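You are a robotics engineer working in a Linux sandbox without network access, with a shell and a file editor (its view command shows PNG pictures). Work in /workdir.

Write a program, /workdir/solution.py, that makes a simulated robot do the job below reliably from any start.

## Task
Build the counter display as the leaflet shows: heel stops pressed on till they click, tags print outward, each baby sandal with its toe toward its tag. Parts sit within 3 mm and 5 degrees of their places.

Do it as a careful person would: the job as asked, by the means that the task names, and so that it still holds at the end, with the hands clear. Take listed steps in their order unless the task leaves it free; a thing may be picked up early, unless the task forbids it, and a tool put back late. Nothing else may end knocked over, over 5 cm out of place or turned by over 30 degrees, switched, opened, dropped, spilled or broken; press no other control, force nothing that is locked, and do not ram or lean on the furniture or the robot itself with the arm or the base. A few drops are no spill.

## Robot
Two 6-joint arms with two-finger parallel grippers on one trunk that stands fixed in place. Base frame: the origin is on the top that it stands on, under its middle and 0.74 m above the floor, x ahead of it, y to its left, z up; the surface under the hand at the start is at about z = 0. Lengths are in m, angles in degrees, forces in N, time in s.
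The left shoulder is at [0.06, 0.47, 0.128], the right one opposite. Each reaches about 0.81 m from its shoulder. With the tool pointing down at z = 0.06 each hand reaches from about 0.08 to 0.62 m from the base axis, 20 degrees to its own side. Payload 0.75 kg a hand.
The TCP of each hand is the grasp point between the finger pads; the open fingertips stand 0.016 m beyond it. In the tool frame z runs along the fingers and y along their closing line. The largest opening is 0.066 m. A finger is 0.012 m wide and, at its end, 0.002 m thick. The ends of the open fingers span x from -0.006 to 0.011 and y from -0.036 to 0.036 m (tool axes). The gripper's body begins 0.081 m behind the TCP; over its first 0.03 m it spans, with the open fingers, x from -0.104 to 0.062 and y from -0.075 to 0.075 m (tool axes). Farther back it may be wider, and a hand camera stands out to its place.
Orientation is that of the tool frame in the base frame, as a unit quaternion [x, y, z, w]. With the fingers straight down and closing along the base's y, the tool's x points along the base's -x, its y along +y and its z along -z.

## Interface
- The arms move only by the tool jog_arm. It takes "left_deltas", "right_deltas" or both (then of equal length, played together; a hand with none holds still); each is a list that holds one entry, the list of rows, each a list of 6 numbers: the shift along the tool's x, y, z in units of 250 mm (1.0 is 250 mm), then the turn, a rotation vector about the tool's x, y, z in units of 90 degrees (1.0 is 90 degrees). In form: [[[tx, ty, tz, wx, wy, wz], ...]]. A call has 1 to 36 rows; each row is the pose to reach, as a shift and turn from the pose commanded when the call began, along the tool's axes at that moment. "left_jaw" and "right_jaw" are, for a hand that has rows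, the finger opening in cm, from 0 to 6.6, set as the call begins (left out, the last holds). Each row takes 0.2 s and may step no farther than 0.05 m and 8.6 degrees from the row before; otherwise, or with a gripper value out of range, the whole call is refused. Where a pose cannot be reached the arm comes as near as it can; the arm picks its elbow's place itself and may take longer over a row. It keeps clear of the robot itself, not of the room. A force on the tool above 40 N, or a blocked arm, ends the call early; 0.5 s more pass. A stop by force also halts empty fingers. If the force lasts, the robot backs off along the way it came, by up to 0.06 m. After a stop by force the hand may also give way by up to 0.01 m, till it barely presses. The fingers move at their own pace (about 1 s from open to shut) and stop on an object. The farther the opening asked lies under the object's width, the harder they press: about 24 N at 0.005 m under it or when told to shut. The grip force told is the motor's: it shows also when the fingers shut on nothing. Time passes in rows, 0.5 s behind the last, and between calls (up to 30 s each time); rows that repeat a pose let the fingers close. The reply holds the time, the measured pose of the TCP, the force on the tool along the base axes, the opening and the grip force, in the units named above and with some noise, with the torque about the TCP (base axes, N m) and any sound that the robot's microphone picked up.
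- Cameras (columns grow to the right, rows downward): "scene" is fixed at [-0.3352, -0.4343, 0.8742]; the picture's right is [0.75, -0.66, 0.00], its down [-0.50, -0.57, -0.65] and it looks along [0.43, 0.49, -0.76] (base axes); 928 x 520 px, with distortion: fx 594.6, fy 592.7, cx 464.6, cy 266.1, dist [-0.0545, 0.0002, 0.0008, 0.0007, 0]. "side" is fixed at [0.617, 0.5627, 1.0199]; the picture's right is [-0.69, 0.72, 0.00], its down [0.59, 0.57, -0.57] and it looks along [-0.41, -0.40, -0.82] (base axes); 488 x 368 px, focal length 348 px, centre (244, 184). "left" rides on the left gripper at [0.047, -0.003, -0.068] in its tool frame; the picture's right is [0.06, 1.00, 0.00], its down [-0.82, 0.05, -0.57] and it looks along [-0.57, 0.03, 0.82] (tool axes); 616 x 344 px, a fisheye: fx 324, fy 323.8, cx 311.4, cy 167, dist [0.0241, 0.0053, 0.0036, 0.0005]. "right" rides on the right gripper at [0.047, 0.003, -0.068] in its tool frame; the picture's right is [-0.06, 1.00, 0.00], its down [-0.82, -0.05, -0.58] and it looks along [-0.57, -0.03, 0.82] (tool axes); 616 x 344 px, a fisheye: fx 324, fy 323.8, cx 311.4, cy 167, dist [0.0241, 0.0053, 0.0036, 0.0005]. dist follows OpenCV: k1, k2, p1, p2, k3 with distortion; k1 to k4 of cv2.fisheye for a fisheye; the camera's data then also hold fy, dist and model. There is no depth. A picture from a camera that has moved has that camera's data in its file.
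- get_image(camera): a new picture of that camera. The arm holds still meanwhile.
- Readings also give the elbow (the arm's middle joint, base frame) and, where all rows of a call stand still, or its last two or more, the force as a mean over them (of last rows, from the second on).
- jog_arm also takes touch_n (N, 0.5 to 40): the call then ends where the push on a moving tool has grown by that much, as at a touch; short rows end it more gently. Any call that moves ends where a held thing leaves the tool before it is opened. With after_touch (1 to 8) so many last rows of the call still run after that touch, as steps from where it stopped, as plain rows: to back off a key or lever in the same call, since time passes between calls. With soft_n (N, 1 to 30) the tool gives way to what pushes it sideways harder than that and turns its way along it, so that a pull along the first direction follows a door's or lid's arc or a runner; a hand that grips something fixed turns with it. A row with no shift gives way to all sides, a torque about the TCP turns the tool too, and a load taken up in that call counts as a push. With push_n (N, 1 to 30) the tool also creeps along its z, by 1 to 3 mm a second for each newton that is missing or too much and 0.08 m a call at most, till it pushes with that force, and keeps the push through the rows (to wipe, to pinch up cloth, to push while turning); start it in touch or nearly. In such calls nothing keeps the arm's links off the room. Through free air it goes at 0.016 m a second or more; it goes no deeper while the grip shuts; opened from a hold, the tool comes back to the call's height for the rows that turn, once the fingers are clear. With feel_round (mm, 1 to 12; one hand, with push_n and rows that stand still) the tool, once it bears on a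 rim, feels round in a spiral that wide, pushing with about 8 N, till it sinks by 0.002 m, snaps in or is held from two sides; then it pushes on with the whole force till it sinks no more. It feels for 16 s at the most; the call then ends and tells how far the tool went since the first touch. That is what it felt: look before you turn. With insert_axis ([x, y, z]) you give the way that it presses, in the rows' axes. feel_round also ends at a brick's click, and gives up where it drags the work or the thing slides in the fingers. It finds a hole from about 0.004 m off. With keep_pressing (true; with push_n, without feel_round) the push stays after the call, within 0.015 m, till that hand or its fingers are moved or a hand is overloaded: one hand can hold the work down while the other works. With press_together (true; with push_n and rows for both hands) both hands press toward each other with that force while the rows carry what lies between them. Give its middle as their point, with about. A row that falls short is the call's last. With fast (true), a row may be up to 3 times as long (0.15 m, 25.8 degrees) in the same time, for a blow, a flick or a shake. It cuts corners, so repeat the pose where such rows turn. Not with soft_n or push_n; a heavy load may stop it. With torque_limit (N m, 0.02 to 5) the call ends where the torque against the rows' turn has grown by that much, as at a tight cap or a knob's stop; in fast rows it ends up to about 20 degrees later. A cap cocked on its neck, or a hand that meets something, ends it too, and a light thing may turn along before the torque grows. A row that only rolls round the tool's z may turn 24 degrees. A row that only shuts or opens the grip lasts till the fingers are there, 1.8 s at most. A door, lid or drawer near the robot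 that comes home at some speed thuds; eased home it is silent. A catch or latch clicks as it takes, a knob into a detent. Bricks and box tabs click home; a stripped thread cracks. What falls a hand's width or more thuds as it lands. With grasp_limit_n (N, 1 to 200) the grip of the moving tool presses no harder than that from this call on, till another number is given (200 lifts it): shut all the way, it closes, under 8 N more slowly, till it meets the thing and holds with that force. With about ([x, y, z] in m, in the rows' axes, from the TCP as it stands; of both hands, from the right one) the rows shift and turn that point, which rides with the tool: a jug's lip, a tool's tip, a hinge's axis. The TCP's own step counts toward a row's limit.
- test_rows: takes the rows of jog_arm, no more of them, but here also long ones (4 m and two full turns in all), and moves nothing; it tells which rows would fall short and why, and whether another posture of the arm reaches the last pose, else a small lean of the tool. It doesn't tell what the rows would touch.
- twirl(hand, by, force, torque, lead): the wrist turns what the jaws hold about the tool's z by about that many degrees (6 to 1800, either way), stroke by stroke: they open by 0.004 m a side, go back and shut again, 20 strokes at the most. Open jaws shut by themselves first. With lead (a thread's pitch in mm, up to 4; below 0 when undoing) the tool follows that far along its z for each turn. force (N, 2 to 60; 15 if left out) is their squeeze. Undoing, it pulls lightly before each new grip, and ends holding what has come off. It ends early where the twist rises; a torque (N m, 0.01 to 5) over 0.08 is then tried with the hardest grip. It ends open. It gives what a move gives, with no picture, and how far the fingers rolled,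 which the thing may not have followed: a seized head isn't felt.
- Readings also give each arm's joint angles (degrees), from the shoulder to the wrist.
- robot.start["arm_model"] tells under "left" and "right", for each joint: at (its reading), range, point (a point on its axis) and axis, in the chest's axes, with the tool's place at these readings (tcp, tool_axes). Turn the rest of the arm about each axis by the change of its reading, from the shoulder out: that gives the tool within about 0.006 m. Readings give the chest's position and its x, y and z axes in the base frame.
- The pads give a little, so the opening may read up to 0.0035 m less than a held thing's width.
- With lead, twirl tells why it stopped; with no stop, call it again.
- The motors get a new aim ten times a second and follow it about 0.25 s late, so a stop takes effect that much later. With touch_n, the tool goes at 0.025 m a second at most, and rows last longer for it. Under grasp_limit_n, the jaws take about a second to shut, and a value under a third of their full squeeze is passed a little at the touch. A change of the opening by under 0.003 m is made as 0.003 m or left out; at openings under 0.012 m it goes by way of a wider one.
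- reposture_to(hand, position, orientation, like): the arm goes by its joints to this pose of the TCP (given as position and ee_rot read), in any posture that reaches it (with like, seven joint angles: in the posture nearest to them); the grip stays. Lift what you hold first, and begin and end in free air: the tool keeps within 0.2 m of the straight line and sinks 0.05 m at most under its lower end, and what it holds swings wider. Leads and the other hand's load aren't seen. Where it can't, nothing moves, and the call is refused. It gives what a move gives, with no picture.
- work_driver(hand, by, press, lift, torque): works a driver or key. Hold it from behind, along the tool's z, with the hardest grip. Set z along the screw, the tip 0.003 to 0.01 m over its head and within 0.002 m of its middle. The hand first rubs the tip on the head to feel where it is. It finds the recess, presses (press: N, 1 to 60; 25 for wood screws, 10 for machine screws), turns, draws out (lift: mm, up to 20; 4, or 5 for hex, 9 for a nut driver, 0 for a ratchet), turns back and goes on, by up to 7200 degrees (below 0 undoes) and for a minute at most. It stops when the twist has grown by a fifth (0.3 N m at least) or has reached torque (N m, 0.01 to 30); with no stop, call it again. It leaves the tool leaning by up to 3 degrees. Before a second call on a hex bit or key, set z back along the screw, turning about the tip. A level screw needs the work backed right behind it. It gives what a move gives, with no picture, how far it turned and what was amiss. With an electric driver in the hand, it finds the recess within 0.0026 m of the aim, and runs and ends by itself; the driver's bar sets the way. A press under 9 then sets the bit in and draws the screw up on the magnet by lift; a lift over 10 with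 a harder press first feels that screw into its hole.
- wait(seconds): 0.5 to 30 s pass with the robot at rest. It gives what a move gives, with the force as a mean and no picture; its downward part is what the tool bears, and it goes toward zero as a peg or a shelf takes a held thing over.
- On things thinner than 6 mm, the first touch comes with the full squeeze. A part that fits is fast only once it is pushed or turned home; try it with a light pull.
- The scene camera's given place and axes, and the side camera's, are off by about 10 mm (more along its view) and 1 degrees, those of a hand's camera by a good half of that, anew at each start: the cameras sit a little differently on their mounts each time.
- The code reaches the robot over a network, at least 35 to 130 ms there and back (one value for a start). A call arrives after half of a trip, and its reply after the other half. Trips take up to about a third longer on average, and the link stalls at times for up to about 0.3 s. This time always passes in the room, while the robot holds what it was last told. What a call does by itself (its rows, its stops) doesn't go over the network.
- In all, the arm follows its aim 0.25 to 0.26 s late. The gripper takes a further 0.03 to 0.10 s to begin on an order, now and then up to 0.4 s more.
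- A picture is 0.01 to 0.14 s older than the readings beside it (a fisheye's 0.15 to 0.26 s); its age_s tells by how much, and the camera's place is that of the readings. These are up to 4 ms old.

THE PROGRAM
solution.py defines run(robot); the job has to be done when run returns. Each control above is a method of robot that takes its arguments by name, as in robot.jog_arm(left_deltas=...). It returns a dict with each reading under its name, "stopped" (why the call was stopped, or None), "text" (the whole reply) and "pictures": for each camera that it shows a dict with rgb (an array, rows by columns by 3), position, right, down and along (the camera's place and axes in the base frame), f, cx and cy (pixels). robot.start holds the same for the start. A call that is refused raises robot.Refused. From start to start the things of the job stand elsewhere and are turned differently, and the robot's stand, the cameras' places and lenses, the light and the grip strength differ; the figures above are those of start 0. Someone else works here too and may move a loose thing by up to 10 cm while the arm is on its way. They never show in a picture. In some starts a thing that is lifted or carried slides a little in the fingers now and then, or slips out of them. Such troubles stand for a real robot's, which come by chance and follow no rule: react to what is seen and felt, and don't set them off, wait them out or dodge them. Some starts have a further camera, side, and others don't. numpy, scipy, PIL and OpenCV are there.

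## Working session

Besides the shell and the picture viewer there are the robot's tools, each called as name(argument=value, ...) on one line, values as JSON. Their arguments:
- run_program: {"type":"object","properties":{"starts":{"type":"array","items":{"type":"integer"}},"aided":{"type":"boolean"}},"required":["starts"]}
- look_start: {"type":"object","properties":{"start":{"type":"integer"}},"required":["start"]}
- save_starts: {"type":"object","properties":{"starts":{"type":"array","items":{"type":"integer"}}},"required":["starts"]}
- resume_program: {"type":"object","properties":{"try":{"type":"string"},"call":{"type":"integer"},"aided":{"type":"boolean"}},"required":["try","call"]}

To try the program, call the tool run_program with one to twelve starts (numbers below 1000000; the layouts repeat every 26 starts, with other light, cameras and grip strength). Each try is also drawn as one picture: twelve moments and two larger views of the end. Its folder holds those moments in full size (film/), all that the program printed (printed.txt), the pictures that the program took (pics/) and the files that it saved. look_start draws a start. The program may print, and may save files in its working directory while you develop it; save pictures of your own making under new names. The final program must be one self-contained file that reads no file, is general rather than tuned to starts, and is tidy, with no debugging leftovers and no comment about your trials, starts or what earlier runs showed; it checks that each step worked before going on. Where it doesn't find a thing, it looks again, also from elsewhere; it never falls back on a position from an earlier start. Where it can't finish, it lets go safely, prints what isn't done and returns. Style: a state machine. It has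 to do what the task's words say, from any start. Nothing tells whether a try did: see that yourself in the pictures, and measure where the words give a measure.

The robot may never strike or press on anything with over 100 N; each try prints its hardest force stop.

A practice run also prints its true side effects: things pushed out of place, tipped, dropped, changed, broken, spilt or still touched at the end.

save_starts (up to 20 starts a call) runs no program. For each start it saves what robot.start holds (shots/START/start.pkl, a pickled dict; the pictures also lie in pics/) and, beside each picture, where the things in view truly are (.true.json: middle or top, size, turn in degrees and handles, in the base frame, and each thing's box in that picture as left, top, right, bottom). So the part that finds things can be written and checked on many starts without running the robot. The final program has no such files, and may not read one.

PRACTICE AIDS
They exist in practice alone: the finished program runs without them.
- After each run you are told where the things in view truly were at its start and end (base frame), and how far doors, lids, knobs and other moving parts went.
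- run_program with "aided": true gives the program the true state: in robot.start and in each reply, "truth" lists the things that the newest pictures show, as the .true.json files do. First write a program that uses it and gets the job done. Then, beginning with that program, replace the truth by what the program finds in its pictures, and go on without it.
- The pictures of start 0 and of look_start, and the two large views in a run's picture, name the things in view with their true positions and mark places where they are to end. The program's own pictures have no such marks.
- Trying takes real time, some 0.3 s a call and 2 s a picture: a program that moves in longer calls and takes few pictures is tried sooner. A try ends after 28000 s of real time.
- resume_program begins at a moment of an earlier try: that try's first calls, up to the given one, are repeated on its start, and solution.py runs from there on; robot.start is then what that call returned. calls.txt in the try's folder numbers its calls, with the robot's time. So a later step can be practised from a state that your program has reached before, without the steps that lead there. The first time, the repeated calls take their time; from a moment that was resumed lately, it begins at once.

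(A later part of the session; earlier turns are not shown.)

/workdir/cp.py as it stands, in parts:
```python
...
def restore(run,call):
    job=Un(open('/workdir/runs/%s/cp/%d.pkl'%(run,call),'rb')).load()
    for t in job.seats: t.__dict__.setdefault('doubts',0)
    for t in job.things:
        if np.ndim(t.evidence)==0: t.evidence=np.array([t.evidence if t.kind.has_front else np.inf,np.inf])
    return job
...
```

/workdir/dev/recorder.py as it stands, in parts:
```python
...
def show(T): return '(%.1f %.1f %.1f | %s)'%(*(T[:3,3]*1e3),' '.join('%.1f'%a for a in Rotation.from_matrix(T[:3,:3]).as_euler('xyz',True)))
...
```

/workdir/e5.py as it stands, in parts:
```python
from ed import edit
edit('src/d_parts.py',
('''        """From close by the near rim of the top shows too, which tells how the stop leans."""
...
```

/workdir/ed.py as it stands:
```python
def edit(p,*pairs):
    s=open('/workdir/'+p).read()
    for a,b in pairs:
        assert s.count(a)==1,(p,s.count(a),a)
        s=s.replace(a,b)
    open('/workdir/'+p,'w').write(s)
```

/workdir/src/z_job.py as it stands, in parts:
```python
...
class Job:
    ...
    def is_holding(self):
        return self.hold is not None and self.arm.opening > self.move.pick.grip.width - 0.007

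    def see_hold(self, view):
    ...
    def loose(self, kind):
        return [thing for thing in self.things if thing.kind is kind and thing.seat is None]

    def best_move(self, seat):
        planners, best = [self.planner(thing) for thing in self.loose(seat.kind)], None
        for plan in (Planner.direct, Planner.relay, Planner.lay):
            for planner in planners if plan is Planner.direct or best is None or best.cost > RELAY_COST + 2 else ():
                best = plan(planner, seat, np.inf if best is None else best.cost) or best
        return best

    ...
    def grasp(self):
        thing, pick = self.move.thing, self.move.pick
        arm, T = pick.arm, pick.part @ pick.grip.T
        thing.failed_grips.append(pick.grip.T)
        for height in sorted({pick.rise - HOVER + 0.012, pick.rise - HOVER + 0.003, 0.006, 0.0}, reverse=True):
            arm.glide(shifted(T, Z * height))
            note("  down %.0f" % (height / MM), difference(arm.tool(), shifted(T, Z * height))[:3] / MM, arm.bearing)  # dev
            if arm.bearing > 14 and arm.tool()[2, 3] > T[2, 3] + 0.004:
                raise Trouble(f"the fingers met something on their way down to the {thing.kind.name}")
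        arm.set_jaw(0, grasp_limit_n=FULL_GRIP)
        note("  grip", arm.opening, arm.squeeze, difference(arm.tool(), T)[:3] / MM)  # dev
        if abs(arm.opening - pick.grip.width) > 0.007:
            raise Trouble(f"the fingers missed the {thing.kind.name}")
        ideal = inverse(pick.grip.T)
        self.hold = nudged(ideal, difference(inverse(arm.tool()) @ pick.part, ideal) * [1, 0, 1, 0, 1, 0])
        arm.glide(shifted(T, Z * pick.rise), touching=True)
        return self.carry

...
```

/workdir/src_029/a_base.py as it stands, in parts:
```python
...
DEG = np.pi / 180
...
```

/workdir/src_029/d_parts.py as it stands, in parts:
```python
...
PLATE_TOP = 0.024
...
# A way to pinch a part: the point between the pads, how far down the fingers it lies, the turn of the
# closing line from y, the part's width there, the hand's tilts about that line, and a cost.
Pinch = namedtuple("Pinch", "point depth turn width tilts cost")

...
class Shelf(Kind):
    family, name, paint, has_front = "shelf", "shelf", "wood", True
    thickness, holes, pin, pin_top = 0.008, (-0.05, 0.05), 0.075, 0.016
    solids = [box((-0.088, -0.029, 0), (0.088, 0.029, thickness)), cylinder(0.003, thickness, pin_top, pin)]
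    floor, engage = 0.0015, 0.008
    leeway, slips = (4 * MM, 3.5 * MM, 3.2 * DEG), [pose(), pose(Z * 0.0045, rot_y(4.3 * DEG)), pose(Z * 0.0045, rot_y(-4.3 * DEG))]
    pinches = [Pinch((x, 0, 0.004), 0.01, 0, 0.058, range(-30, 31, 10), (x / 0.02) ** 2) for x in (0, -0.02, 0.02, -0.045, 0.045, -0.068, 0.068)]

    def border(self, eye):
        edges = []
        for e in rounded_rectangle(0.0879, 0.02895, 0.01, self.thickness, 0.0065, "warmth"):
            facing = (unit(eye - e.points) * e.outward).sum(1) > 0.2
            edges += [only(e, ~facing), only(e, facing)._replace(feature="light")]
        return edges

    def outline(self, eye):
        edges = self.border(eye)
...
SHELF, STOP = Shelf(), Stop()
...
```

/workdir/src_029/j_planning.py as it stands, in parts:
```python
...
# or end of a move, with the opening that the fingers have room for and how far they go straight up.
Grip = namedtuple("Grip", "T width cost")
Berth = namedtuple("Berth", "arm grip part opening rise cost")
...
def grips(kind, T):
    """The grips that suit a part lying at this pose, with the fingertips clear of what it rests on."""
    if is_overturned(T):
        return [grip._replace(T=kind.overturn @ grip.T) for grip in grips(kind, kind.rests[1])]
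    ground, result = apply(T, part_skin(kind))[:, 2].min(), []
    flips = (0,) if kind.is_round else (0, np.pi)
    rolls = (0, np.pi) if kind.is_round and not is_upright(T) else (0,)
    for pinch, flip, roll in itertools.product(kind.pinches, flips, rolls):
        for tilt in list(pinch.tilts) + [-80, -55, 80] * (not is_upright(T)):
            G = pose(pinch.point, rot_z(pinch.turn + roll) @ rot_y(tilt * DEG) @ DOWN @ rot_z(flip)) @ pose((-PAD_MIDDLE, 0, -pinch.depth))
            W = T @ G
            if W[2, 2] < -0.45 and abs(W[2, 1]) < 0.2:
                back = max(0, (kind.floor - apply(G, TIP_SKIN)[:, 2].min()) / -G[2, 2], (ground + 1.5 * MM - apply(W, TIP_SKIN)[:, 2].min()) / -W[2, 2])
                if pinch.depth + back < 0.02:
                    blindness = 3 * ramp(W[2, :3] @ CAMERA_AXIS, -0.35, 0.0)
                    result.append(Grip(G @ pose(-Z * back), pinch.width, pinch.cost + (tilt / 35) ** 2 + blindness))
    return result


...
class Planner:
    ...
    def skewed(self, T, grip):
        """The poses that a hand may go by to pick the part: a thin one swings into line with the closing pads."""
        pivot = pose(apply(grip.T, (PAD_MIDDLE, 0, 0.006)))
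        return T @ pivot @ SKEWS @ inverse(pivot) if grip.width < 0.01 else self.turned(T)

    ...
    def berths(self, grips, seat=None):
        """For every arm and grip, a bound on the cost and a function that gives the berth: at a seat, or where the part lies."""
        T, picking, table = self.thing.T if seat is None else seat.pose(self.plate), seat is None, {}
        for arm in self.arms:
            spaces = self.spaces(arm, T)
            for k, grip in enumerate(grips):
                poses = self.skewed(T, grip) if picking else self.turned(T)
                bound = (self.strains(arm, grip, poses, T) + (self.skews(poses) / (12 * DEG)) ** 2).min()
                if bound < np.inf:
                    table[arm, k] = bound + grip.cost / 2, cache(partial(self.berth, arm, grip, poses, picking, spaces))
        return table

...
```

```bash
cd /workdir && cat src/i_finding.py && sed -n 95,241p src/c_view.py
```

```text
# ---------------------------------------------------------------- finding the parts

LEVELS = (0.007, 0.016, 0.028)
PAINTS = ("wood", "red", "green", "blue", "black")
ROUGHLY_ON_TABLE = spread([8 * MM, 8 * MM, 0.7 * MM], np.array([0.1, 0.1, 10]) * DEG)
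DROPPED = spread([8 * MM, 8 * MM, 4 * MM], np.array([3, 3, 10]) * DEG)


class Thing:
    """A part and where it is believed to be. Its seat is its place in the display, once it is there."""

    def __init__(self, kind, T):
        self.kind, self.T, self.seat, self.failed_grips = kind, T, None, []
        self.evidence = np.array([0.0 if kind.has_front else np.inf, np.inf])  # for its front and its top
        self.is_judged, self.has_clicked, self.placings, self.studies = False, False, 0, 0

    def solids(self):
        return placed(self.T, self.kind.solids)

    def middle(self):
        return apply(self.T, self.kind.solids[0].T[:3, 3]) if self.kind.family != "sandal" else apply(self.T, Z * 0.02)

    def sits_well(self, T):
        """Whether the part lies near enough to this pose; the demand eases with each placing."""
        miss, (sideways, height, turn) = abs(difference(self.T, T)), np.array(self.kind.leeway) * (0.9 + 0.1 * self.placings)
        return norm(miss[:2]) < sideways and miss[2] < height and miss[3:5 if self.kind.is_round else 6].max() < turn

    def is_riding(self):
        return self.seat is not None and self.seat.base is not None and self.seat.base.thing is None

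    def needs_study(self):
        return self.evidence.min() < 1.9 and self.studies < 2

    def weigh_mark(self, view, occluders):
        """Adds what a view tells about the part's front and top; tells whether that turned it round or over."""
        evidence = self.evidence + self.kind.marks(view, self.T, occluders)[0]
        for sign, reversal in zip(evidence, (pose(turn=rot_z(np.pi)), self.kind.overturn)):
            if sign < 0:
                self.T = self.T @ reversal
        self.evidence = abs(evidence)
        return evidence.min() < 0


def space_of(things, more=()):
    return Space([solid for thing in things for solid in thing.solids()] + list(more))


def body_points(kind):
    """Points well inside a part's solids that show its main paint."""
    corners = np.array(list(itertools.product((-0.5, 0.5), (-0.5, 0.5), (-0.7, -0.25, 0.25, 0.7))))
    if kind.family == "sandal":
        return np.vstack([((a + b) / 2)[4:-4] for a, b in kind.ribbons[:-3]])
    return apply(kind.solids[0].T, corners * kind.solids[0].half)


def paint_share(kind, T, views, occluders):
    """How much of a part at this pose shows its paint, and how much of it is in view."""
    points, painted, seen = apply(T, body_points(kind)), 0.0, 0
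    for view in views:
        uv = view.project(points)
        clear = view.is_clear(uv) & ~(occluders + view.robot_shape).hides(view.eye, points)
        painted, seen = painted + view.sample(view.feature(kind.paint), uv)[clear].sum(), seen + clear.sum()
    return painted / max(seen, 1), seen / len(points)


def best_views(views, place, occluders, count):
    """The views that show a place nearest and least hidden."""
    points, ranks = place + 0.02 * np.array([X, -X, Y, -Y, Z]), []
    for view in views:
        clear = view.is_clear(view.project(points))
        if clear.any():
            clear &= ~(occluders + view.robot_shape).hides(view.eye, points)
        ranks.append(clear.mean() ** 2 / norm(place - view.eye))
    return [views[k] for k in np.argsort(ranks)[::-1][:count] if ranks[k] > 0.3]


class PaintMaps:
    """For each paint and level over the ground, the share of the views that see this paint there."""

    def __init__(self, views, hiding, ground):
        self.ground = ground.T[2, 3] + ground.half[2]
        self.is_over = Space([ground]).distances(GRID.reshape(-1, 3) + Z * self.ground).reshape(GRID.shape[:2]) < MM
        self.maps = np.zeros((len(LEVELS),) + GRID.shape[:2] + (len(PAINTS),), np.float32)
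        self.weight = np.zeros((len(LEVELS),) + GRID.shape[:2], np.float32)
        for view in views:
            depth = view.depth_image(hiding + view.robot_shape, 2 * MM)
            distance = norm(GRID - view.eye)
            worth = (view.eye[2] > 0.3 * distance) / np.maximum(distance, 0.2) ** 2
            paints = np.dstack([view.feature(paint) for paint in PAINTS])
            for k, z in enumerate(LEVELS):
                image, clear = from_above(view, paints, self.ground + z, depth)
                self.maps[k] += image * (clear * worth)[..., None]
                self.weight[k] += clear * worth
        self.maps /= self.weight[..., None] + 1e-6
        self.weight = (self.weight > 0).astype(np.float32)

    def guesses(self, kind, rest, count):
        """The poses at which a part in this rest fits the maps best."""
        size = int(max(norm(apply(rest @ s.T, s.half * [1, 1, k])[:2]) for s in kind.solids for k in (1, -1)) / CELL) + 6
        cells = np.stack(np.meshgrid(*[np.arange(-size, size + 1) * CELL] * 2, [0.0], indexing="ij"), -1).reshape(-1, 3)
        upright = rest[2, 2] > 0.9
        yaws = [0.0] if kind.is_round and upright else np.arange(0, 180 if kind.has_front and upright else 360, 10) * DEG
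        scores = []
        for yaw in yaws:
            space = Space(placed(pose(turn=rot_z(yaw)) @ rest, kind.solids))
            terms = {1: [0, 0], -1: [0, 0]}
            for k, z in enumerate(LEVELS):
                distances = space.distances(cells + Z * z)
                for paint in set(kind.paints()):
                    inside = ramp(distances[np.array(kind.paints()) == paint].min(0), 1.5 * MM, -1.5 * MM)
                    ring = ramp(abs(distances.min(0) - 0.009), 0.006, 0.003)
                    for sign, kernel in ((1, inside), (-1, ring)) if inside.sum() > 2 else ():
                        kernel = kernel.reshape(2 * size + 1, -1).astype(np.float32)
                        terms[sign][0] += cv2.filter2D(self.maps[k, ..., PAINTS.index(paint)], -1, kernel)
                        terms[sign][1] += 0.8 * cv2.filter2D(self.weight[k], -1, kernel) + 0.2 * kernel.sum()
            scores.append(sum(sign * total / area for sign, (total, area) in terms.items()))
        best, turn = np.max(scores, 0), np.argmax(scores, 0)
        peaks = np.argwhere((best >= cv2.dilate(best, np.ones((5, 5)))) & (best > 0.12) & self.is_over)
        peaks = sorted(map(tuple, peaks), key=lambda at: -best[at])[:count]
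        return [pose(GRID[at] + Z * self.ground, rot_z(yaws[turn[at]])) @ rest for at in peaks]


def merit(kind, fit):
    return (fit.matched - kind.least_support * fit.expected) / (fit.expected + 15)


def is_still_there(thing, views, occluders):
    """Whether the views show the part where it is believed to be, or cannot tell; follows a loose one that has shifted a little."""
    kind, near = thing.kind, best_views([view for view in views if norm(view.eye - thing.middle()) < 0.45], thing.middle(), occluders, 3)
    painted, in_view = paint_share(kind, thing.T, near, occluders)
    if in_view < 0.7:
        return True
    fit = fit_outline(near, kind.outline, thing.T, ROUGHLY_ON_TABLE if thing.T[2, 3] < PLATE_TOP else DROPPED, (4, 2, 2), occluders)
    note("   still", kind.name, "%.0f/%.0f paint %.2f view %.1f" % (fit.matched, fit.expected, painted, in_view), difference(fit.T, thing.T) / np.repeat([MM, DEG], 3))  # dev
    if thing.seat is not None:
        return painted > kind.least_paint / 3 or support(fit) > 0.4
    if merit(kind, fit) > 0 and norm(fit.T[:3, 3] - thing.T[:3, 3]) > 3 * MM:
        thing.T = fit.T
    return painted > 0.75 or (support(fit) > 0.7 * kind.least_support and painted > kind.least_paint / 2)


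def find_near(views, kind, T, occluders):
    """Seeks a part that has been dropped onto this pose; None if it is not there."""
    near = best_views(views, Thing(kind, T).middle(), occluders, 3)
    starts = [shifted(T @ slip, 0.007 * way) for slip in kind.slips for way in (0 * X, X, -X, Y, -Y, Z)]
    fits = [fit_outline(near, kind.outline, start, DROPPED, (10, 6, 3, 2), occluders) for start in starts if near]
    fit = max(fits, key=partial(merit, kind), default=None)
    if fit is None or merit(kind, fit) < 0.05 or paint_share(kind, fit.T, near, occluders)[0] < kind.least_paint:
        return None
    return Thing(kind, fit.T)


def find_parts(views, wanted, known, fixed, ground=TABLE, fallen=False):
    """Seeks parts of the wanted kinds (a list with repeats) on top of a solid, among the known things and fixed solids."""
    found, wanted = [], list(wanted)
    maps = PaintMaps(views, space_of(known, fixed), ground)
    for family in ("shelf", "sandal", "post", "tag", "stop"):
        occluders, options = space_of(known + found, fixed), []
        for kind in dict.fromkeys(kind for kind in wanted if kind.family == family):
            count = 16 if family == "post" else 3 + 2 * wanted.count(kind)
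            for T in (T for rest in kind.rests[:None if fallen else 1] for T in maps.guesses(kind, rest, count)):
                for start in [T] + [T @ pose(turn=rot_z(np.pi))] * (family == "sandal"):
                    thing = Thing(kind, start)
                    near = best_views(views, thing.middle(), occluders, 5)
                    if near and occluders.gap(apply(start, body_points(kind))) > -2 * MM and paint_share(kind, start, near, occluders)[0] > kind.least_paint / 2:
                        thing.T = fit_outline(near, kind.outline, start, ROUGHLY_ON_TABLE, (8, 5, 3, 2), occluders).T
                        options.append((thing, near))
        while options:
            occluders, rated = space_of(known + found, fixed), []
            for thing, near in options:
                if thing.kind in wanted and occluders.gap(apply(thing.T, body_points(thing.kind))) > 0:
                    fit = fit_outline(near, thing.kind.outline, thing.T, ROUGHLY_ON_TABLE, (2,), occluders)
                    thing.T, painted = fit.T, paint_share(thing.kind, fit.T, near, occluders)[0]
                    rated.append((merit(thing.kind, fit) * (painted > thing.kind.least_paint), thing, near))
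            rated.sort(key=lambda entry: -entry[0])
            if not rated or rated[0][0] <= 0:
                break
            _, thing, near = rated[0]
            found.append(thing)
            wanted.remove(thing.kind)
            options = [entry[1:] for entry in rated[1:]]
    for thing in found:
        if fallen and thing.kind.overturn is not None:
            thing.evidence[1] = 0.5 * is_upright(thing.T)
        occluders = space_of([other for other in known + found if other is not thing], fixed)
        for view in views:
            thing.weigh_mark(view, occluders + view.robot_shape)
    return found


        return values.reshape(uv.shape[:-1] + image.shape[2:])

    def is_clear(self, uv):
        """Whether the pixels lie in the picture and beside the fingers."""
        return self.sample(self.blocked, uv, outside=1) < 0.01

    def depth_image(self, space, slack):
        height, width = self.rgb.shape[:2]
        uv = np.stack(np.meshgrid(np.arange(1.5, width, 4), np.arange(1.5, height, 4)), -1)
        depth = space.depth(self.eye, self.rays(uv.reshape(-1, 2)), slack).reshape(uv.shape[:2])
        return cv2.resize(depth.astype(np.float32), (width, height), interpolation=cv2.INTER_NEAREST)

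    def feature(self, name):
        if name not in self.features:
            self.features[name] = FEATURES[name](self.feature, self).astype(np.float32)
        return self.features[name]

    def match(self, edges, T, reach, occluders=None, masked=True, lenient=False):
        """Seeks the picture's edge across each outline point, up to reach pixels away; if lenient, any strong edge will do."""
        points = np.vstack([e.points for e in edges])
        along, outward = (np.vstack([getattr(e, key) for e in edges]) @ T[:3, :3].T for key in ("along", "outward"))
        names = np.concatenate([[e.feature] * len(e.points) for e in edges])
        weights = np.concatenate([[e.weight] * len(e.points) for e in edges])
        world = apply(T, points)
        uv = self.project(world)
        tangent = unit(self.project(world + 1e-4 * along) - uv)
        normal = np.c_[-tangent[:, 1], tangent[:, 0]]
        normal *= np.sign(((self.project(world + 1e-4 * outward) - uv) * normal).sum(1))[:, None]
        steps = np.arange(-reach - 2, reach + 2.01, 0.5)
        comb = uv[:, None] + steps[:, None] * normal[:, None]
        clear = self.is_clear(comb) if masked else self.sample(np.ones_like(self.rgb[..., 0]), comb) > 0.99
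        clear = clear[:, :-8] & clear[:, 8:]
        visible = clear[:, 2 * reach]
        if occluders is not None:
            visible = visible & ~occluders.hides(self.eye, world)
        colour = sum(self.sample(self.rgb, comb + k * tangent[:, None]) for k in (-1, 0, 1)) / 3
        slope = norm(colour[:, 2:] - colour[:, :-2])
        inside = np.zeros(comb.shape[:2], np.float32)
        for name in set(names):
            inside[names == name] = self.sample(self.feature(name), comb[names == name])
        drop = np.clip(inside[:, :-8] - inside[:, 8:], 0, 1)
        before, peak, after = slope[:, 2:-4], slope[:, 3:-3], slope[:, 4:-2]
        drop = np.maximum(drop, 0.25 * lenient * (peak > 7))
        score = np.sqrt(peak) * drop * (clear & (peak >= before) & (peak > after) & (drop > 0.2) & (peak > 3))
        best = np.argmax(score / (1 + (steps[4:-4] / (reach + 1)) ** 2), 1)
        at = np.arange(len(uv)), best
        offset = steps[4:-4][best] + 0.25 * (before - after)[at] / np.minimum((before - 2 * peak + after)[at], -1e-6)
        good = visible & (score[at] > 0)
        inner, outer = colour[:, :-8][at].mean(1), colour[:, 8:][at].mean(1)
        bloom = np.sign(inner - outer) * np.interp(np.maximum(inner, outer), (215, 245), (0.2, 0.8))
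        found = uv + offset[:, None] * normal
        return Match(self, points[good], found[good], normal[good], weights[good], bloom[good], weights[visible].sum())


class Match(namedtuple("Match", "view points found normal weights bloom expected")):
    """Outline points with the edge pixels found for them; bloom is how far glare may have pushed each one."""

    def misses(self, T):
        """The pixel distances at this pose, and how they change with a nudge of it."""
        world = apply(T, self.points)
        uv = self.view.project(world[None] + np.r_[[np.zeros(3)], 1e-5 * np.eye(3)][:, None])
        across = ((uv - self.found) * self.normal).sum(-1)
        slope = (across[1:] - across[0]).T / 1e-5
        return across[0], np.c_[slope, np.cross(world - T[:3, 3], slope)]


def fit_outline(views, outline, start, prior, reaches=(8, 4, 2), occluders=None, masked=True, roughness=0.0, lenient=False):
    """Moves a pose until outline(eye in the pose's frame) lies on the edges in all views."""
    T, glare = start, np.zeros(len(views))
    tolerance = max(1.0, *(roughness * view.focal[0] / norm(start[:3, 3] - view.eye) for view in views))
    for reach in np.maximum(reaches, round(2 * tolerance)):
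        matches = [v.match(outline(apply(inverse(T), v.eye)), T, reach, occluders, masked, lenient and reach <= 2) for v in views]
        for softness in (0.6, 0.3, 0.2):
            information, pull, matched = np.zeros((6, 6)), prior @ difference(T, start), 0.0
            for k, match in enumerate(matches):
                raw, slope = match.misses(T)
                miss = raw + glare[k] * match.bloom
                weight = match.weights / (1 + (miss / (softness * reach + 0.1)) ** 2) / max(0.6, 0.4 * reach) ** 2
                stiffness, coupling = 1 + weight @ match.bloom ** 2, slope.T @ (weight * match.bloom)
                glare[k] = -(weight * match.bloom) @ raw / stiffness
                information += slope.T @ (slope * weight[:, None]) - np.outer(coupling, coupling) / stiffness
                pull += slope.T @ (weight * raw) + coupling * glare[k]
                matched += match.weights[abs(miss) < tolerance].sum()
            T = nudged(T, -np.linalg.solve(information + prior, pull))
    return Fit(T, information, matched, sum(match.expected for match in matches))


def support(fit):
    return fit.matched / max(fit.expected, 1.0)


def is_clearly_better(fit, other):
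    return fit.matched > 1.15 * other.matched + 3


def best_fit(view, outline, starts, prior, widest, occluders=None, roughness=0.0):
    """The best of a narrow and a wide search from each of these poses; the first gives way only to a clearly better one."""
    fits = [fit_outline([view], outline, T, prior, reaches, occluders, roughness=roughness, lenient=True)
            for T in starts for reaches in ((6, 3, 2, 2), (widest, widest // 2, 4, 2, 2))]
    first, best = (max(some, key=lambda fit: fit.matched) for some in (fits[:2], fits))
    return best if is_clearly_better(best, first) else first


def in_frame(outline, T, eye):
    """The outline of something that has this pose in some frame, as an outline of that frame."""
    return [e._replace(points=apply(T, e.points), along=e.along @ T[:3, :3].T, outward=e.outward @ T[:3, :3].T)
            for e in outline(apply(inverse(T), eye))]


def colour_axes(rgb):
    """Lightness, warmth (red against blue) and greenness, as logarithms."""
    r, g, b = np.moveaxis(np.log(rgb + 8), -1, 0)
    return np.stack([np.log(rgb.mean(-1) + 8), r - b, g - (r + b) / 2], -1)


def table_colour(view):
    """The colour of the large cool-toned surface in a picture."""
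    colours = colour_axes(cv2.GaussianBlur(view.rgb, (0, 0), 2))[view.blocked == 0]
    colours = colours[colours[:, 0] > np.percentile(colours[:, 0], 90) - 1.0]
    return np.median(colours[colours[:, 1] < np.percentile(colours[:, 1], 5) + 0.1], 0)


def ramp(values, low, high):
    return np.clip((values - low) / (high - low), 0, 1)


FEATURES = {
    "colour": lambda f, view: colour_axes(cv2.GaussianBlur(view.rgb, (0, 0), 0.7)) - view.arm.table_colour,
    "light": lambda f, view: 2 * np.log(view.rgb.mean(2) + 8),
    "dark": lambda f, view: -f("light"),
    "lightness": lambda f, view: f("colour")[..., 0],
    "warmth": lambda f, view: f("colour")[..., 1],
    "coolness": lambda f, view: -f("warmth"),
    "tint": lambda f, view: f("colour")[..., 2],
    "redness": lambda f, view: -2 * f("tint"),
    "greenness": lambda f, view: 4 * np.maximum(f("tint"), 0) - 0.3 * f("lightness") - 0.5 * np.maximum(f("warmth"), 0.5),
    "blueness": lambda f, view: -np.maximum(f("lightness"), -0.8) - 8 * np.clip(f("tint"), -0.06, 0) - np.maximum(f("warmth"), 0.1),
    "wood": lambda f, view: ramp(f("warmth"), 0.45, 0.6) * ramp(f("tint"), -0.12, -0.07) * ramp(f("tint"), 0.14, 0.1),
    "red": lambda f, view: ramp(f("tint"), -0.09, -0.16),
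    "green": lambda f, view: ramp(f("tint"), 0.06, 0.11) * ramp(f("warmth"), 0.62, 0.55),
    "blue": lambda f, view: ramp(f("warmth"), 0.1, 0.03) * ramp(-10 * f("tint") - 0.8 * f("lightness") - 2 * f("warmth"), 0.4, 0.7),
    "black": lambda f, view: (ramp(f("lightness"), -0.15, -0.45) * ramp(f("warmth"), 0.0, 0.08) * ramp(f("warmth"), 0.4, 0.3)
                              * ramp(abs(f("tint")), 0.07, 0.05)),
    "table": lambda f, view: ramp(f("warmth"), 0.2, 0.12) * ramp(f("lightness"), -0.6, -0.4) * ramp(f("lightness"), 0.45, 0.3),
}
```

```bash
cd /workdir && cat cp.py t6.py tr.sh && cat t59.py | head -50 && python3 t6.py 030_start125 68 93 103 146 c=2 s=1
```

```text
"""exec this; job=restore(run,call) gives the Job of a checkpoint, offline, with the present src"""
exec(open('/workdir/lib.py').read())
exec(compile(open('/workdir/src/z_job.py').read(),'z_job.py','exec'))
_r=open('/workdir/dev/recorder.py').read()
exec(_r[_r.index('def note_move'):_r.index('def checkpoint')]);REC=None
def note_fit(label,view,outline,fit,T0,local=False): print(label,'%.0f/%.0f'%(fit.matched,fit.expected),difference(fit.T,T0)/np.repeat([MM,DEG],3))
def restore(run,call):
    job=Un(open('/workdir/runs/%s/cp/%d.pkl'%(run,call),'rb')).load()
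    for t in job.seats: t.__dict__.setdefault('doubts',0)
    for t in job.things:
        if np.ndim(t.evidence)==0: t.evidence=np.array([t.evidence if t.kind.has_front else np.inf,np.inf])
    return job
def recorded_views(run,job,idx):
    log,extra,path=load(run);out=[]
    for k in idx:
        i,n,q,_=extra['views'][k];arm=[a for a in job.arms if a.name==n][0];j=max(j for j in range(i) if log[j][0]!='get_image');arm.opening=log[j][2][n+'_gripper_width']
        v=View(picture(log,path,i,n),arm,q);v.robot_shape=[Solid(*x) for x in extra['shapes'][k]];v.index=k;out.append(v)
    return out
"""t6.py run idx... [c=cols] [s=scale]"""
exec(open('lib.py').read())
opt=dict(a.split('=') for a in sys.argv[2:] if '=' in a);run=glob.glob('runs/'+sys.argv[1])[0]
log,extra,run=load(run)
def img(k,scale=float(opt.get('s',2))):
    i,n,q,_=extra['views'][k];rgb=picture(log,run,i,n)['rgb'];im=cv2.resize(rgb,None,fx=scale,fy=scale,interpolation=cv2.INTER_CUBIC)
    im=(255*(im/255)**.75).astype(np.uint8)
    for lab,i,uv in extra['fits']:
        if i==k and 'raw' not in opt:
            for u in (uv+.5)*scale-.5: cv2.circle(im,tuple(int(round(x*16)) for x in u),16,{'hold':(0,255,0),'seat':(255,0,0),'confirm':(0,255,255)}.get(lab.split()[0],(255,255,0)),-1,cv2.LINE_AA,4)
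    cv2.putText(im,str(k),(5,20),0,.7,(255,255,255),2)
    if 'crop' in opt: a=[int(int(x)*scale) for x in opt['crop'].split(',')];im=im[a[1]:a[3],a[0]:a[2]]
    return im
sheet([img(int(k)) for k in sys.argv[2:] if '=' not in k],'v/a.png',int(opt.get('c',2)))
#!/bin/bash
# tr.sh RUN : context of troubles and re-placements
for r in "$@"; do echo "== $r"; grep -v "miss \|down\|sink\|still" runs/$r/notes.txt | grep -B${B:-2} -A${A:-3} "TROUBLE" | cut -c1-190; done
exec(open('cp.py').read())
import time,warnings;warnings.simplefilter('ignore')
np.set_printoptions(precision=2,suppress=True,linewidth=200)
rng=np.random.default_rng(int(sys.argv[1]))
for kind,cp,si in((TAGS[0],520,(3,0)),(POSTS[2],191,(0,5)),(POSTS[0],107,(0,1))):
  out=[];t=time.time()
  for n in range(int(sys.argv[2])):
    job=restore('027_start116',cp);seat=job.steps[si[0]][si[1]];job.seat=seat
    th=job.loose(kind)[0]
    for o in job.loose(kind)[1:]: job.things.remove(o)
    sp=space_of(job.others(th),job.furniture()+placed(job.plate,PLATE_SOLIDS))
    rests=[kind.rests[1]]+([kind.rests[1]@kind.overturn,kind.overturn] if kind.overturn is not None else [])+([kind.rests[1]@pose(turn=rot_z(np.pi))] if kind.has_front else [])
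    while True:
        r=rng.integers(len(rests));th.T=pose((rng.uniform(.08,.45),rng.uniform(-.45,.35),0),rot_z(rng.uniform(0,6.3)))@rests[r]
        if sp.gap(apply(th.T,part_skin(kind)))>.015: break
    s='';p0=th.middle()
    for k in range(5):
        m=job.best_move(seat)
        if m is None: s+='X';break
        th.T=m.place.part;s+='S' if m.seat else 'u' if is_upright(th.T) else 'l'
        if m.seat: break
    out.append('%s%s'%('o' if is_overturned(rests[r]) else '',s)+('(%.0f,%.0f)'%tuple(p0[:2]*100) if 'X' in s else ''))
  print(kind.name,' '.join(out),'%.0f s'%(time.time()-t))
```

View /workdir/v/a.png

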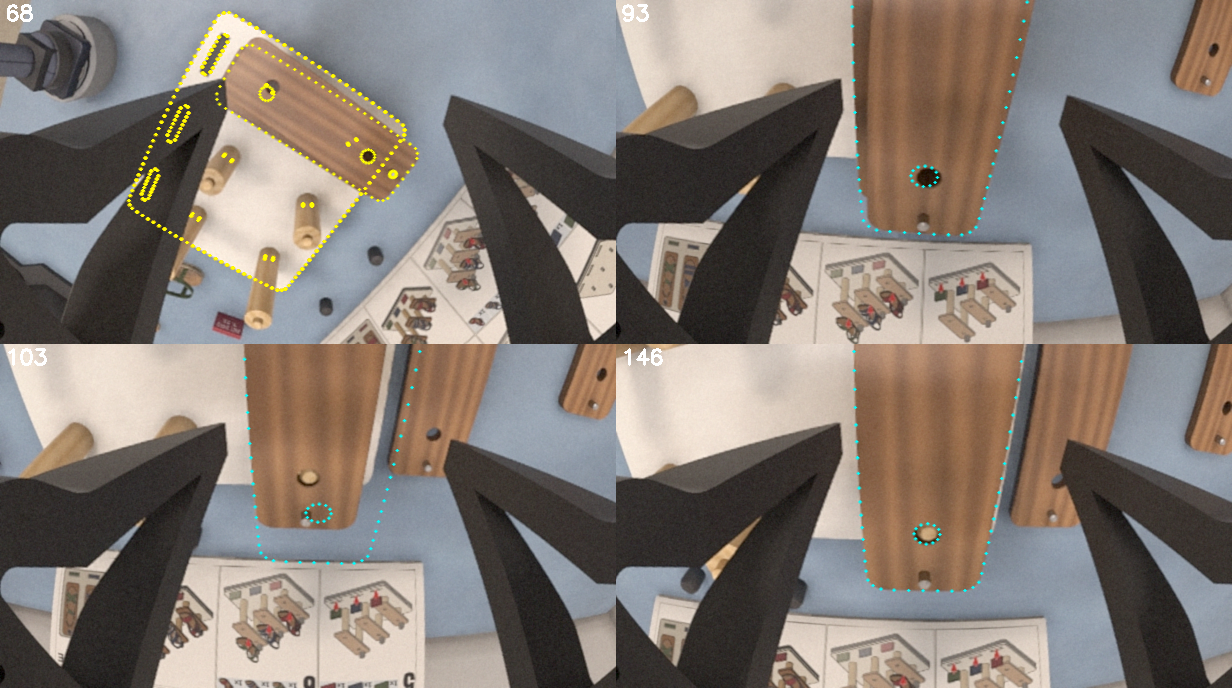

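```bash
cd /workdir && for r in runs/02[0-9]_* runs/030_*; do [ -f $r/notes.txt ] || continue; grep -v "miss \|down\|sink\|still" $r/notes.txt | awk -v r=$(basename $r) '/MOVE/{m=$0} /left the tool|has left the fingers/{print r, substr($0,1,12), substr($0,index($0,"stopped in row"),18), "|", substr(m,index(m,"MOVE"),90); f=1} f&&/found \[\(|at seat.*\(/{print "      ->", substr($0,1,150); f=0}'; done 2>/dev/null | cut -c1-200; ls -d runs/02[0-9]_* runs/030_* | wc -l
```

```text
020_start110 362 t586   ! stopped in row 5 ( | MOVE shelf (323.8 13.7 161.1 | 0.4 0.2 -0.4) -> shelf in the right column left tilt 11 11 
020_start110 362 t586 TRO stopped in row 5 ( | MOVE shelf (323.8 13.7 161.1 | 0.4 0.2 -0.4) -> shelf in the right column left tilt 11 11 
      -> 368 t596 found [('shelf', '(369.2 -54.0 0.1 | -0.0 -0.0 0.1)')]
022_start123 281 t472   ! stopped in row 5 ( | MOVE shelf (282.5 387.0 0.6 | 0.1 -0.1 -1.6) -> shelf in the left column left tilt 0 0 ope
022_start123 281 t472 TRO stopped in row 5 ( | MOVE shelf (282.5 387.0 0.6 | 0.1 -0.1 -1.6) -> shelf in the left column left tilt 0 0 ope
      -> 293 t491 found [('shelf', '(281.2 382.0 0.6 | 0.0 -0.0 -4.1)')]
026_start114 835 t1312    stopped in row 18  | MOVE green sandal (260.7 -90.7 74.5 | 1.1 0.3 -4.1) -> relay (88.0 244.0 0.0 | 0.0 0.0 90.
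026_start114 835 t1312 TR stopped in row 18  | MOVE green sandal (260.7 -90.7 74.5 | 1.1 0.3 -4.1) -> relay (88.0 244.0 0.0 | 0.0 0.0 90.
      -> 845 t1326 found [('green sandal', '(90.8 242.5 0.0 | 0.0 -0.0 85.2)')]
027_start117 315 t503   ! stopped in row 5 ( | MOVE shelf (290.0 575.1 0.3 | -0.0 0.1 104.8) -> shelf in the right column left tilt 10 10
027_start117 315 t503 TRO stopped in row 5 ( | MOVE shelf (290.0 575.1 0.3 | -0.0 0.1 104.8) -> shelf in the right column left tilt 10 10
      -> 327 t521 found [('shelf', '(294.9 578.1 -0.8 | 0.0 0.0 106.1)')]
030_start125 327 t529   ! stopped in row 12  | MOVE shelf (268.4 199.6 35.8 | 0.5 0.5 -3.5) -> shelf in the middle column left tilt 0 0 o
030_start125 327 t529 TRO stopped in row 12  | MOVE shelf (268.4 199.6 35.8 | 0.5 0.5 -3.5) -> shelf in the middle column left tilt 0 0 o
      -> 449 t777 found [('shelf', '(278.1 177.2 0.7 | 0.0 0.1 0.5)')]
030_start126 307 t512   ! stopped in row 5 ( | MOVE shelf (229.3 384.8 0.4 | 0.0 0.0 2.8) -> shelf in the left column left tilt 10 10 ope
030_start126 307 t512 TRO stopped in row 5 ( | MOVE shelf (229.3 384.8 0.4 | 0.0 0.0 2.8) -> shelf in the left column left tilt 10 10 ope
      -> 325 t539 found [('shelf', '(228.0 386.9 0.1 | 0.1 -0.0 2.3)')]
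030_start126 334 t555   ! stopped in row 5 ( | MOVE shelf (228.0 386.9 0.1 | 0.1 -0.0 2.3) -> shelf in the left column left tilt 10 10 op
030_start126 334 t555 TRO stopped in row 5 ( | MOVE shelf (228.0 386.9 0.1 | 0.1 -0.0 2.3) -> shelf in the left column left tilt 10 10 op
      -> 377 t625 found [('shelf', '(226.7 388.1 0.2 | 0.0 -0.0 2.0)')]
35
```

```bash
cd /workdir && for r in 022_start123 027_start117 030_start126 030_start125; do echo == $r; grep -v "miss \|sink\|still" runs/$r/notes.txt | grep -B9 "TROUBLE.*left the tool" | cut -c1-170; done; echo; grep -h -A8 "MOVE shelf" runs/029_*/notes.txt runs/030_start12[24]/notes.txt | grep "grip \|hold" | head -24 | cut -c1-120
```

```text
== 022_start123
272 t456   verify tall post v58 66/69 [ 0.7 -0.4  0.4  0.2 -0.1  0. ]
272 t456 MOVE shelf (282.5 387.0 0.6 | 0.1 -0.1 -1.6) -> shelf in the left column left tilt 0 0 open 66 cost 0.0 0.1
275 t463   confirm v59 50/52 [ 1.   0.1 -0.   0.   0.   0.2]
276 t465   down 28 [0.7 0.6 1.1] 2.8
277 t466   down 19 [0.7 0.6 0.5] 3.1
278 t467   down 6 [ 0.5  0.1 -0.7] 4.1
279 t468   down 0 [-0.8  0.2 -0.2] 3.5
280 t470   grip 0.0571 25.9 [-1.1  0.1 -0.7]
281 t472   ! jog_arm stopped in row 5 (left hand): the held thing left the tool; the commanded pose is now the measured one 
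281 t472 TROUBLE the left arm was stopped: stopped in row 5 (left hand): the held thing left the tool; the commanded pose is now the measured one
== 027_start117
306 t488   verify shelf v65 50/52 [ 1.  -1.   0.2  0.2  0.4  0. ]
306 t488 MOVE shelf (290.0 575.1 0.3 | -0.0 0.1 104.8) -> shelf in the right column left tilt 10 10 open 66 cost 0.3 0.2
309 t494   confirm v66 51/52 [-0.6  0.5  0.2 -0.   0.  -0.1]
310 t496   down 27 [ 0.7 -0.2  0.5] 4.1
311 t497   down 18 [ 0.5 -0.3  0. ] 3.5
312 t498   down 6 [-0.1  0.5 -0.7] 3.5
313 t499   down 0 [0.7 0.7 0.7] 2.4
314 t501   grip 0.0571 24.0 [0.5 0.3 0.1]
315 t503   ! jog_arm stopped in row 5 (left hand): the held thing left the tool; the commanded pose is now the measured one 
315 t503 TROUBLE the left arm was stopped: stopped in row 5 (left hand): the held thing left the tool; the commanded pose is now the measured one
== 030_start126
298 t497   verify tall post v63 62/70 [-0.3 -0.2 -0.4  0.  -0.1 -0. ]
298 t497 MOVE shelf (229.3 384.8 0.4 | 0.0 0.0 2.8) -> shelf in the left column left tilt 10 10 open 66 cost 0.1 0.1
301 t504   confirm v64 54/56 [ 0.4  0.   0.  -0.  -0.1  0.1]
302 t505   down 26 [ 0.1 -0.9  1.7] 3.7
303 t506   down 17 [ 0.5  0.8 -1. ] 2.2
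304 t507   down 6 [0.3 1.  0.9] 3.2
305 t509   down 0 [-0.3  0.1 -0.9] 2.0
306 t510   grip 0.0569 32.5 [-1.2  0.5 -2.1]
307 t512   ! jog_arm stopped in row 5 (left hand): the held thing left the tool; the commanded pose is now the measured one 
307 t512 TROUBLE the left arm was stopped: stopped in row 5 (left hand): the held thing left the tool; the commanded pose is now the measured one
--
325 t539 found [('shelf', '(228.0 386.9 0.1 | 0.1 -0.0 2.3)')]
325 t539 MOVE shelf (228.0 386.9 0.1 | 0.1 -0.0 2.3) -> shelf in the left column left tilt 10 10 open 66 cost 0.1 0.1
328 t547   confirm v70 54/56 [0.5 0.7 0.6 0.  0.1 0.1]
329 t549   down 27 [-0.5 -0.6  0.6] 2.6
330 t550   down 18 [ 1.6 -0.1  0.6] 3.8
331 t551   down 6 [-0.4  0.2  0.4] 2.7
332 t552   down 0 [-0.8 -0.2 -1.6] 2.0
333 t554   grip 0.0569 33.2 [-0.1 -0.2 -1.7]
334 t555   ! jog_arm stopped in row 5 (left hand): the held thing left the tool; the commanded pose is now the measured one 
334 t555 TROUBLE the left arm was stopped: stopped in row 5 (left hand): the held thing left the tool; the commanded pose is now the measured one
== 030_start125
318 t516   confirm v66 49/50 [ 0.3  0.4  0.3  0.   0.  -0.1]
319 t517   down 27 [-0.7 -0.5 -0.3] 3.5
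320 t518   down 18 [-0.4 -0.7  0.2] 2.7
321 t519   down 6 [-1.3  0.1 -0.5] 3.4
322 t520   down 0 [-0.7 -0.3 -0.8] 2.2
323 t522   grip 0.0569 27.9 [-0.7 -0.3 -1.2]
326 t524   hold + 44 v67 47/47 [-0.4 -0.1 -0.4  0.  -0.1 -0.3]
326 t524 MOVE shelf (268.4 199.6 35.8 | 0.5 0.5 -3.5) -> shelf in the middle column left tilt 0 0 open 66 cost 0.1 0.1
327 t529   ! jog_arm stopped in row 12 (left hand): the held thing left the tool; the commanded pose is now the measured one 
327 t529 TROUBLE the left arm was stopped: stopped in row 12 (left hand): the held thing left the tool; the commanded pose is now the measured one

320 t526   grip 0.057 26.0 [ 0.6  0.1 -1.4]
324 t530   hold + 48 v63 48/48 [ 0.   0.  -0.3  0.  -0.2  0.2]
327 t535   hold + 46 v64 46/48 [-0.   0.  -0.   0.1 -0.   0. ]
358 t579   grip 0.057 26.1 [ 0.2  0.6 -1.6]
361 t582   hold + 47 v67 46/48 [-0.   0.1 -0.2  0.  -0.1  0. ]
364 t587   hold + 42 v68 44/50 [ 0.   0.   0.   0.  -0.1  0.1]
397 t631   grip 0.057 26.0 [-0.2  0.2 -1.2]
400 t633   hold + 46 v72 46/48 [-0.4 -0.  -0.2  0.   0.4  0.3]
403 t639   hold + 46 v73 48/48 [ 0.4 -0.   0.1  0.  -0.1 -0. ]
421 t669   grip 0.057 26.0 [-0.4 -0.6 -1.9]
424 t672   hold + 46 v76 50/50 [-0.2  0.2  0.1  0.  -0.5  0.2]
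427 t679   hold + 46 v77 46/48 [ 0.3 -0.1  0.1 -0.  -0.2 -0.1]
284 t456   grip 0.057 27.9 [ 0.3  0.6 -0.7]
287 t459   hold + 46 v59 48/49 [-0.2  0.1 -0.2 -0.1  0.   0.1]
290 t464   hold + 45 v60 45/49 [-0.   0.   0.1  0.1 -0.1  0. ]
314 t493   grip 0.057 27.9 [-0.1  0.  -1.1]
317 t496   hold + 45 v63 46/48 [-0.5  0.  -0.2 -0.   0.   0.1]
321 t508   hold + 44 v64 44/48 [ 0.2 -0.   0.  -0.  -0.2  0. ]
347 t541   grip 0.057 27.5 [-0.2 -0.5 -0.3]
350 t544   hold + 46 v67 47/48 [-0.2  0.   0.2 -0.1  0.1 -0.1]
353 t552   hold + 48 v68 48/48 [-0.1 -0.   0.1 -0.   0.   0. ]
370 t580   grip 0.057 27.3 [ 0.8 -1.  -2. ]
373 t583   hold + 50 v71 52/52 [ 0.2  0.1  0.2  0.  -0.3  0.3]
376 t591   hold + 50 v72 50/52 [ 0.  -0.  -0.1 -0.   0.  -0. ]
```

```bash
cd /workdir && cat dev/recorder.py && cat build.py && ls runs/030_start125/cp | sort -n | tr '\n' ' '
```

```text
import pickle, traceback, time as _time, os, re, copy
np.set_printoptions(precision=1, suppress=True, linewidth=200)
RESUME=None;STOP_AFTER=None;VERBOSE=False
__import__('warnings').filterwarnings('ignore','Gimbal')
def show(T): return '(%.1f %.1f %.1f | %s)'%(*(T[:3,3]*1e3),' '.join('%.1f'%a for a in Rotation.from_matrix(T[:3,:3]).as_euler('xyz',True)))
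class Recorder:
    def __init__(s, robot):
        s.robot=robot; s.Refused=robot.Refused; s.start=robot.start; s.log=[('start',{},s.slim(robot.start))]; s.extra={'views':[],'shapes':[],'fits':[],'calls':[]}; s.t=0; s.notes=open('notes.txt','w'); s.count=0; s.base=0
    def slim(s, r):
        r=dict(r); r['pictures']={k:{a:b for a,b in p.items() if a!='rgb'} for k,p in r.get('pictures',{}).items()}; return r
    def __getattr__(s, name):
        f=getattr(s.robot,name)
        def call(**k):
            r=f(**k); s.log.append((name,k,s.slim(r))); s.t=r.get('t',s.t)
            if r.get('stopped') or heard(r): note('  !',name,r.get('stopped'),heard(r))
            return r
        return call
    def save(s): pickle.dump((s.log,s.extra),open('log.pkl','wb'))
def heard(r): return ' '.join(l for l in r.get('text','').splitlines() if re.search('sound|heard|click|thud',l))
def note(*a): print('%d t%.0f'%(len(REC.log)-1+REC.base,REC.t),*a,file=REC.notes,flush=True)
def note_view(v):
    v.index=len(REC.extra['views']);REC.extra['views'].append((len(REC.log)-1,v.arm.name,v.q,''));REC.extra['shapes'].append([tuple(s) for s in v.robot_shape])
def note_fit(label,view,outline,fit,T0,local=False):
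    d=difference(fit.T,T0)
    if local: d=np.r_[d[:3]@T0[:3,:3],d[3:]@T0[:3,:3]]
    note('  %s v%d %.0f/%.0f'%(label,view.index,fit.matched,fit.expected),d/np.repeat([MM,DEG],3))
    REC.extra['fits'].append((label,view.index,view.project(apply(fit.T,np.vstack([e.points for e in outline(apply(inverse(fit.T),view.eye))])))))
def note_move(m,seat):
    tl=lambda b:round(np.degrees(np.arccos(min(1,-(b.part@b.grip.T)[2,2]))))
    note('MOVE',m.thing.kind.name,show(m.thing.T),'->',seat.name if m.seat else 'relay '+show(m.place.part),m.pick.arm.name,'tilt',tl(m.pick),tl(m.place),'open %.0f'%(m.pick.opening*1e3),'cost %.1f %.1f'%(m.pick.cost,m.place.cost))
KINDS={k.name:k for k in POSTS+[SHELF,STOP]+TAGS+SANDALS}
class Pk(pickle.Pickler):
    def persistent_id(s,o):
        if isinstance(o,Kind): return o.name
        if o is REC: return 'REC'
        if isinstance(o,type) and o.__name__ in globals() and globals()[o.__name__] is o and o.__module__==Job.__module__: return 'class '+o.__name__
class Un(pickle.Unpickler):
    def persistent_load(s,k): return REC if k=='REC' else globals()[k[6:]] if k.startswith('class ') else KINDS[k]
def checkpoint(job):
    os.makedirs('cp',exist_ok=True);keep=job.views;job.views=[]
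    try: Pk(open('cp/%d.pkl'%(len(REC.log)-1+REC.base),'wb')).dump(job)
    finally: job.views=keep
    REC.extra.update(plate=job.plate,faults={a.name:a.fault for a in job.arms},leaflet=job.room.leaflet,things=[(t.kind.name,t.T) for t in job.things])
    REC.save()
    if STOP_AFTER is not None and sum(s.is_done() for s in job.seats)>=STOP_AFTER: raise KeyboardInterrupt
_bf=best_fit
def best_fit(view,outline,starts,prior,widest,occluders=None,roughness=0.0):
    fit=_bf(view,outline,starts,prior,widest,occluders,roughness);f=__import__('sys')._getframe(1);L=f.f_locals;job=L['self'];who=L.get('thing') or L.get('seat') or job.seat
    REC.extra['calls'].append(dict(label=f.f_code.co_name,kind=who.kind.name if who else 'shelf',view=view.index,tool=view.tool,T=view.T,opening=view.opening,starts=starts,prior=prior,widest=widest,occ=occluders and [tuple(s) for s in occluders.solids],fit=tuple(fit),hold=job.hold,grip=job.move and job.move.pick.grip.T,outline=getattr(outline,'__name__',''),call=len(REC.log)-1));return fit
_init=Job.__init__
def _restore(job,robot):
    if RESUME is None: return _init(job,robot)
    old=Un(open('/workdir/runs/%s/cp/%d.pkl'%RESUME,'rb')).load();REC.base=RESUME[1]
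    job.__dict__.update(old.__dict__);job.__dict__.setdefault('searches',0)
    for t in job.seats: t.__dict__.setdefault('seen_off',{});t.__dict__.setdefault('doubts',0)
    for t in job.things:
        if np.ndim(t.evidence)==0: t.evidence=np.array([t.evidence if t.kind.has_front else np.inf,np.inf])
    for t in job.things: t.__dict__.setdefault('placings',0);t.__dict__.setdefault('studies',0)
Job.__init__=_restore
_run=run
def run(robot):
    global REC
    REC=Recorder(robot)
    try: _run(REC)
    except KeyboardInterrupt: pass
    except Exception: traceback.print_exc(file=__import__('sys').stdout);note(traceback.format_exc())
    note('END cpu %.0f'%_time.process_time());REC.save()
"""build.py dev [K=V | file.py ...] | final"""
import glob,sys,re,base64,zlib
mode=sys.argv[1] if len(sys.argv)>1 else 'dev'
s=''.join(open(f).read() for f in sorted(glob.glob('/workdir/src/[a-z]_*.py')))
if mode=='final': s=''.join(l for l in s.splitlines(True) if not l.rstrip().endswith('# dev'))
else: s+='\n\n'+open('/workdir/dev/recorder.py').read()+'\n'+'\n'.join(open(a).read() if a.endswith('.py') else a for a in sys.argv[2:])
open('/workdir/solution.py','w').write(s.rstrip('\n')+'\n')
compile(s,'solution.py','exec');print(len(s.splitlines()),'lines')
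107.pkl 136.pkl 143.pkl 152.pkl 179.pkl 209.pkl 234.pkl 262.pkl 287.pkl 315.pkl 330.pkl 409.pkl 413.pkl 424.pkl 449.pkl 460.pkl 511.pkl 517.pkl 598.pkl 629.pkl 664.pkl 667.pkl 686.pkl 688.pkl 718.pkl 720.pkl 774.pkl 777.pkl 853.pkl 856.pkl 933.pkl 936.pkl 1012.pkl 1015.pkl 1094.pkl 1097.pkl 1177.pkl 1180.pkl 1261.pkl 1264.pkl 1342.pkl 1345.pkl 
```

```bash
cd /workdir && cat > /tmp/e.py <<'EOF'
from ed import edit
edit('src/d_parts.py',
("""# closing line from y, the part's width there, the hand's tilts about that line, and a cost.
Pinch = namedtuple("Pinch", "point depth turn width tilts cost")""",
"""# closing line from y, the part's width there, the hand's tilts about that line, and a cost. One that
# is not firm serves only to fetch the part out of a tight spot.
Pinch = namedtuple("Pinch", "point depth turn width tilts cost is_firm", defaults=[True])"""),
("""for x in (0, -0.02, 0.02, -0.045, 0.045, -0.068, 0.068)]
""","""for x in (0, -0.02, 0.02, -0.045, 0.045, -0.068, 0.068)]
    pinches.append(Pinch((pin, 0, 0.0125), 0.0125, 90 * DEG, 0.006, (-8, 0, 8), 30, False))
"""))
edit('src/j_planning.py',
('Grip = namedtuple("Grip", "T width cost")','Grip = namedtuple("Grip", "T width cost is_firm", defaults=[True])'),
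("pinch.cost + (tilt / 35) ** 2 + blindness))","pinch.cost + (tilt / 35) ** 2 + blindness, pinch.is_firm))"),
("if grip.width < 0.01 else","if grip.width < 0.01 and grip.is_firm else"),
("                if bound < np.inf:\n","                if bound < np.inf and (picking or grip.is_firm):\n"))
edit('src/z_job.py',
("""        return self.hold is not None and self.arm.opening > self.move.pick.grip.width - 0.007
""","""        return self.hold is not None and self.is_closed_on(self.move.pick.grip)

    def is_closed_on(self, grip):
        return max(grip.width - 0.007, 0.001) < self.arm.opening < grip.width + 0.007
"""),
("""        if abs(arm.opening - pick.grip.width) > 0.007:
            raise""","""        if not self.is_closed_on(pick.grip):
            if thing.T[2, 3] > PLATE_TOP + 0.01:
                self.things.remove(thing)
            raise"""))
EOF
python3 /tmp/e.py 2>&1 || (cp /tmp/e.py e7.py && python3 e7.py)
cat > t62.py <<'EOF'
exec(open('cp.py').read())
job=restore('030_start125',686)
print([(t.kind.name,show(t.T)) for t in job.loose(SHELF)])
job.seat=job.steps[1][2]
m=job.best_move(job.seat);print(m and (m.pick.grip.width,m.pick.opening,m.cost,show(m.pick.part@m.pick.grip.T),show(m.place.part)))
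EOF
python3 t62.py
```

```text
[('shelf', '(278.3 177.1 0.5 | 0.02 0.10 0.56)')]
(0.006, np.float64(0.02), np.float64(21.181848329797106), '(353.4 175.4 25.3 | -179.90 -0.02 90.56)', '(76.0 -164.0 0.0 | 0.00 0.00 90.00)')
```

```bash
cd /workdir && python3 build.py dev "RESUME=('030_start125',686)" STOP_AFTER=9
```

```text
2568 lines
```

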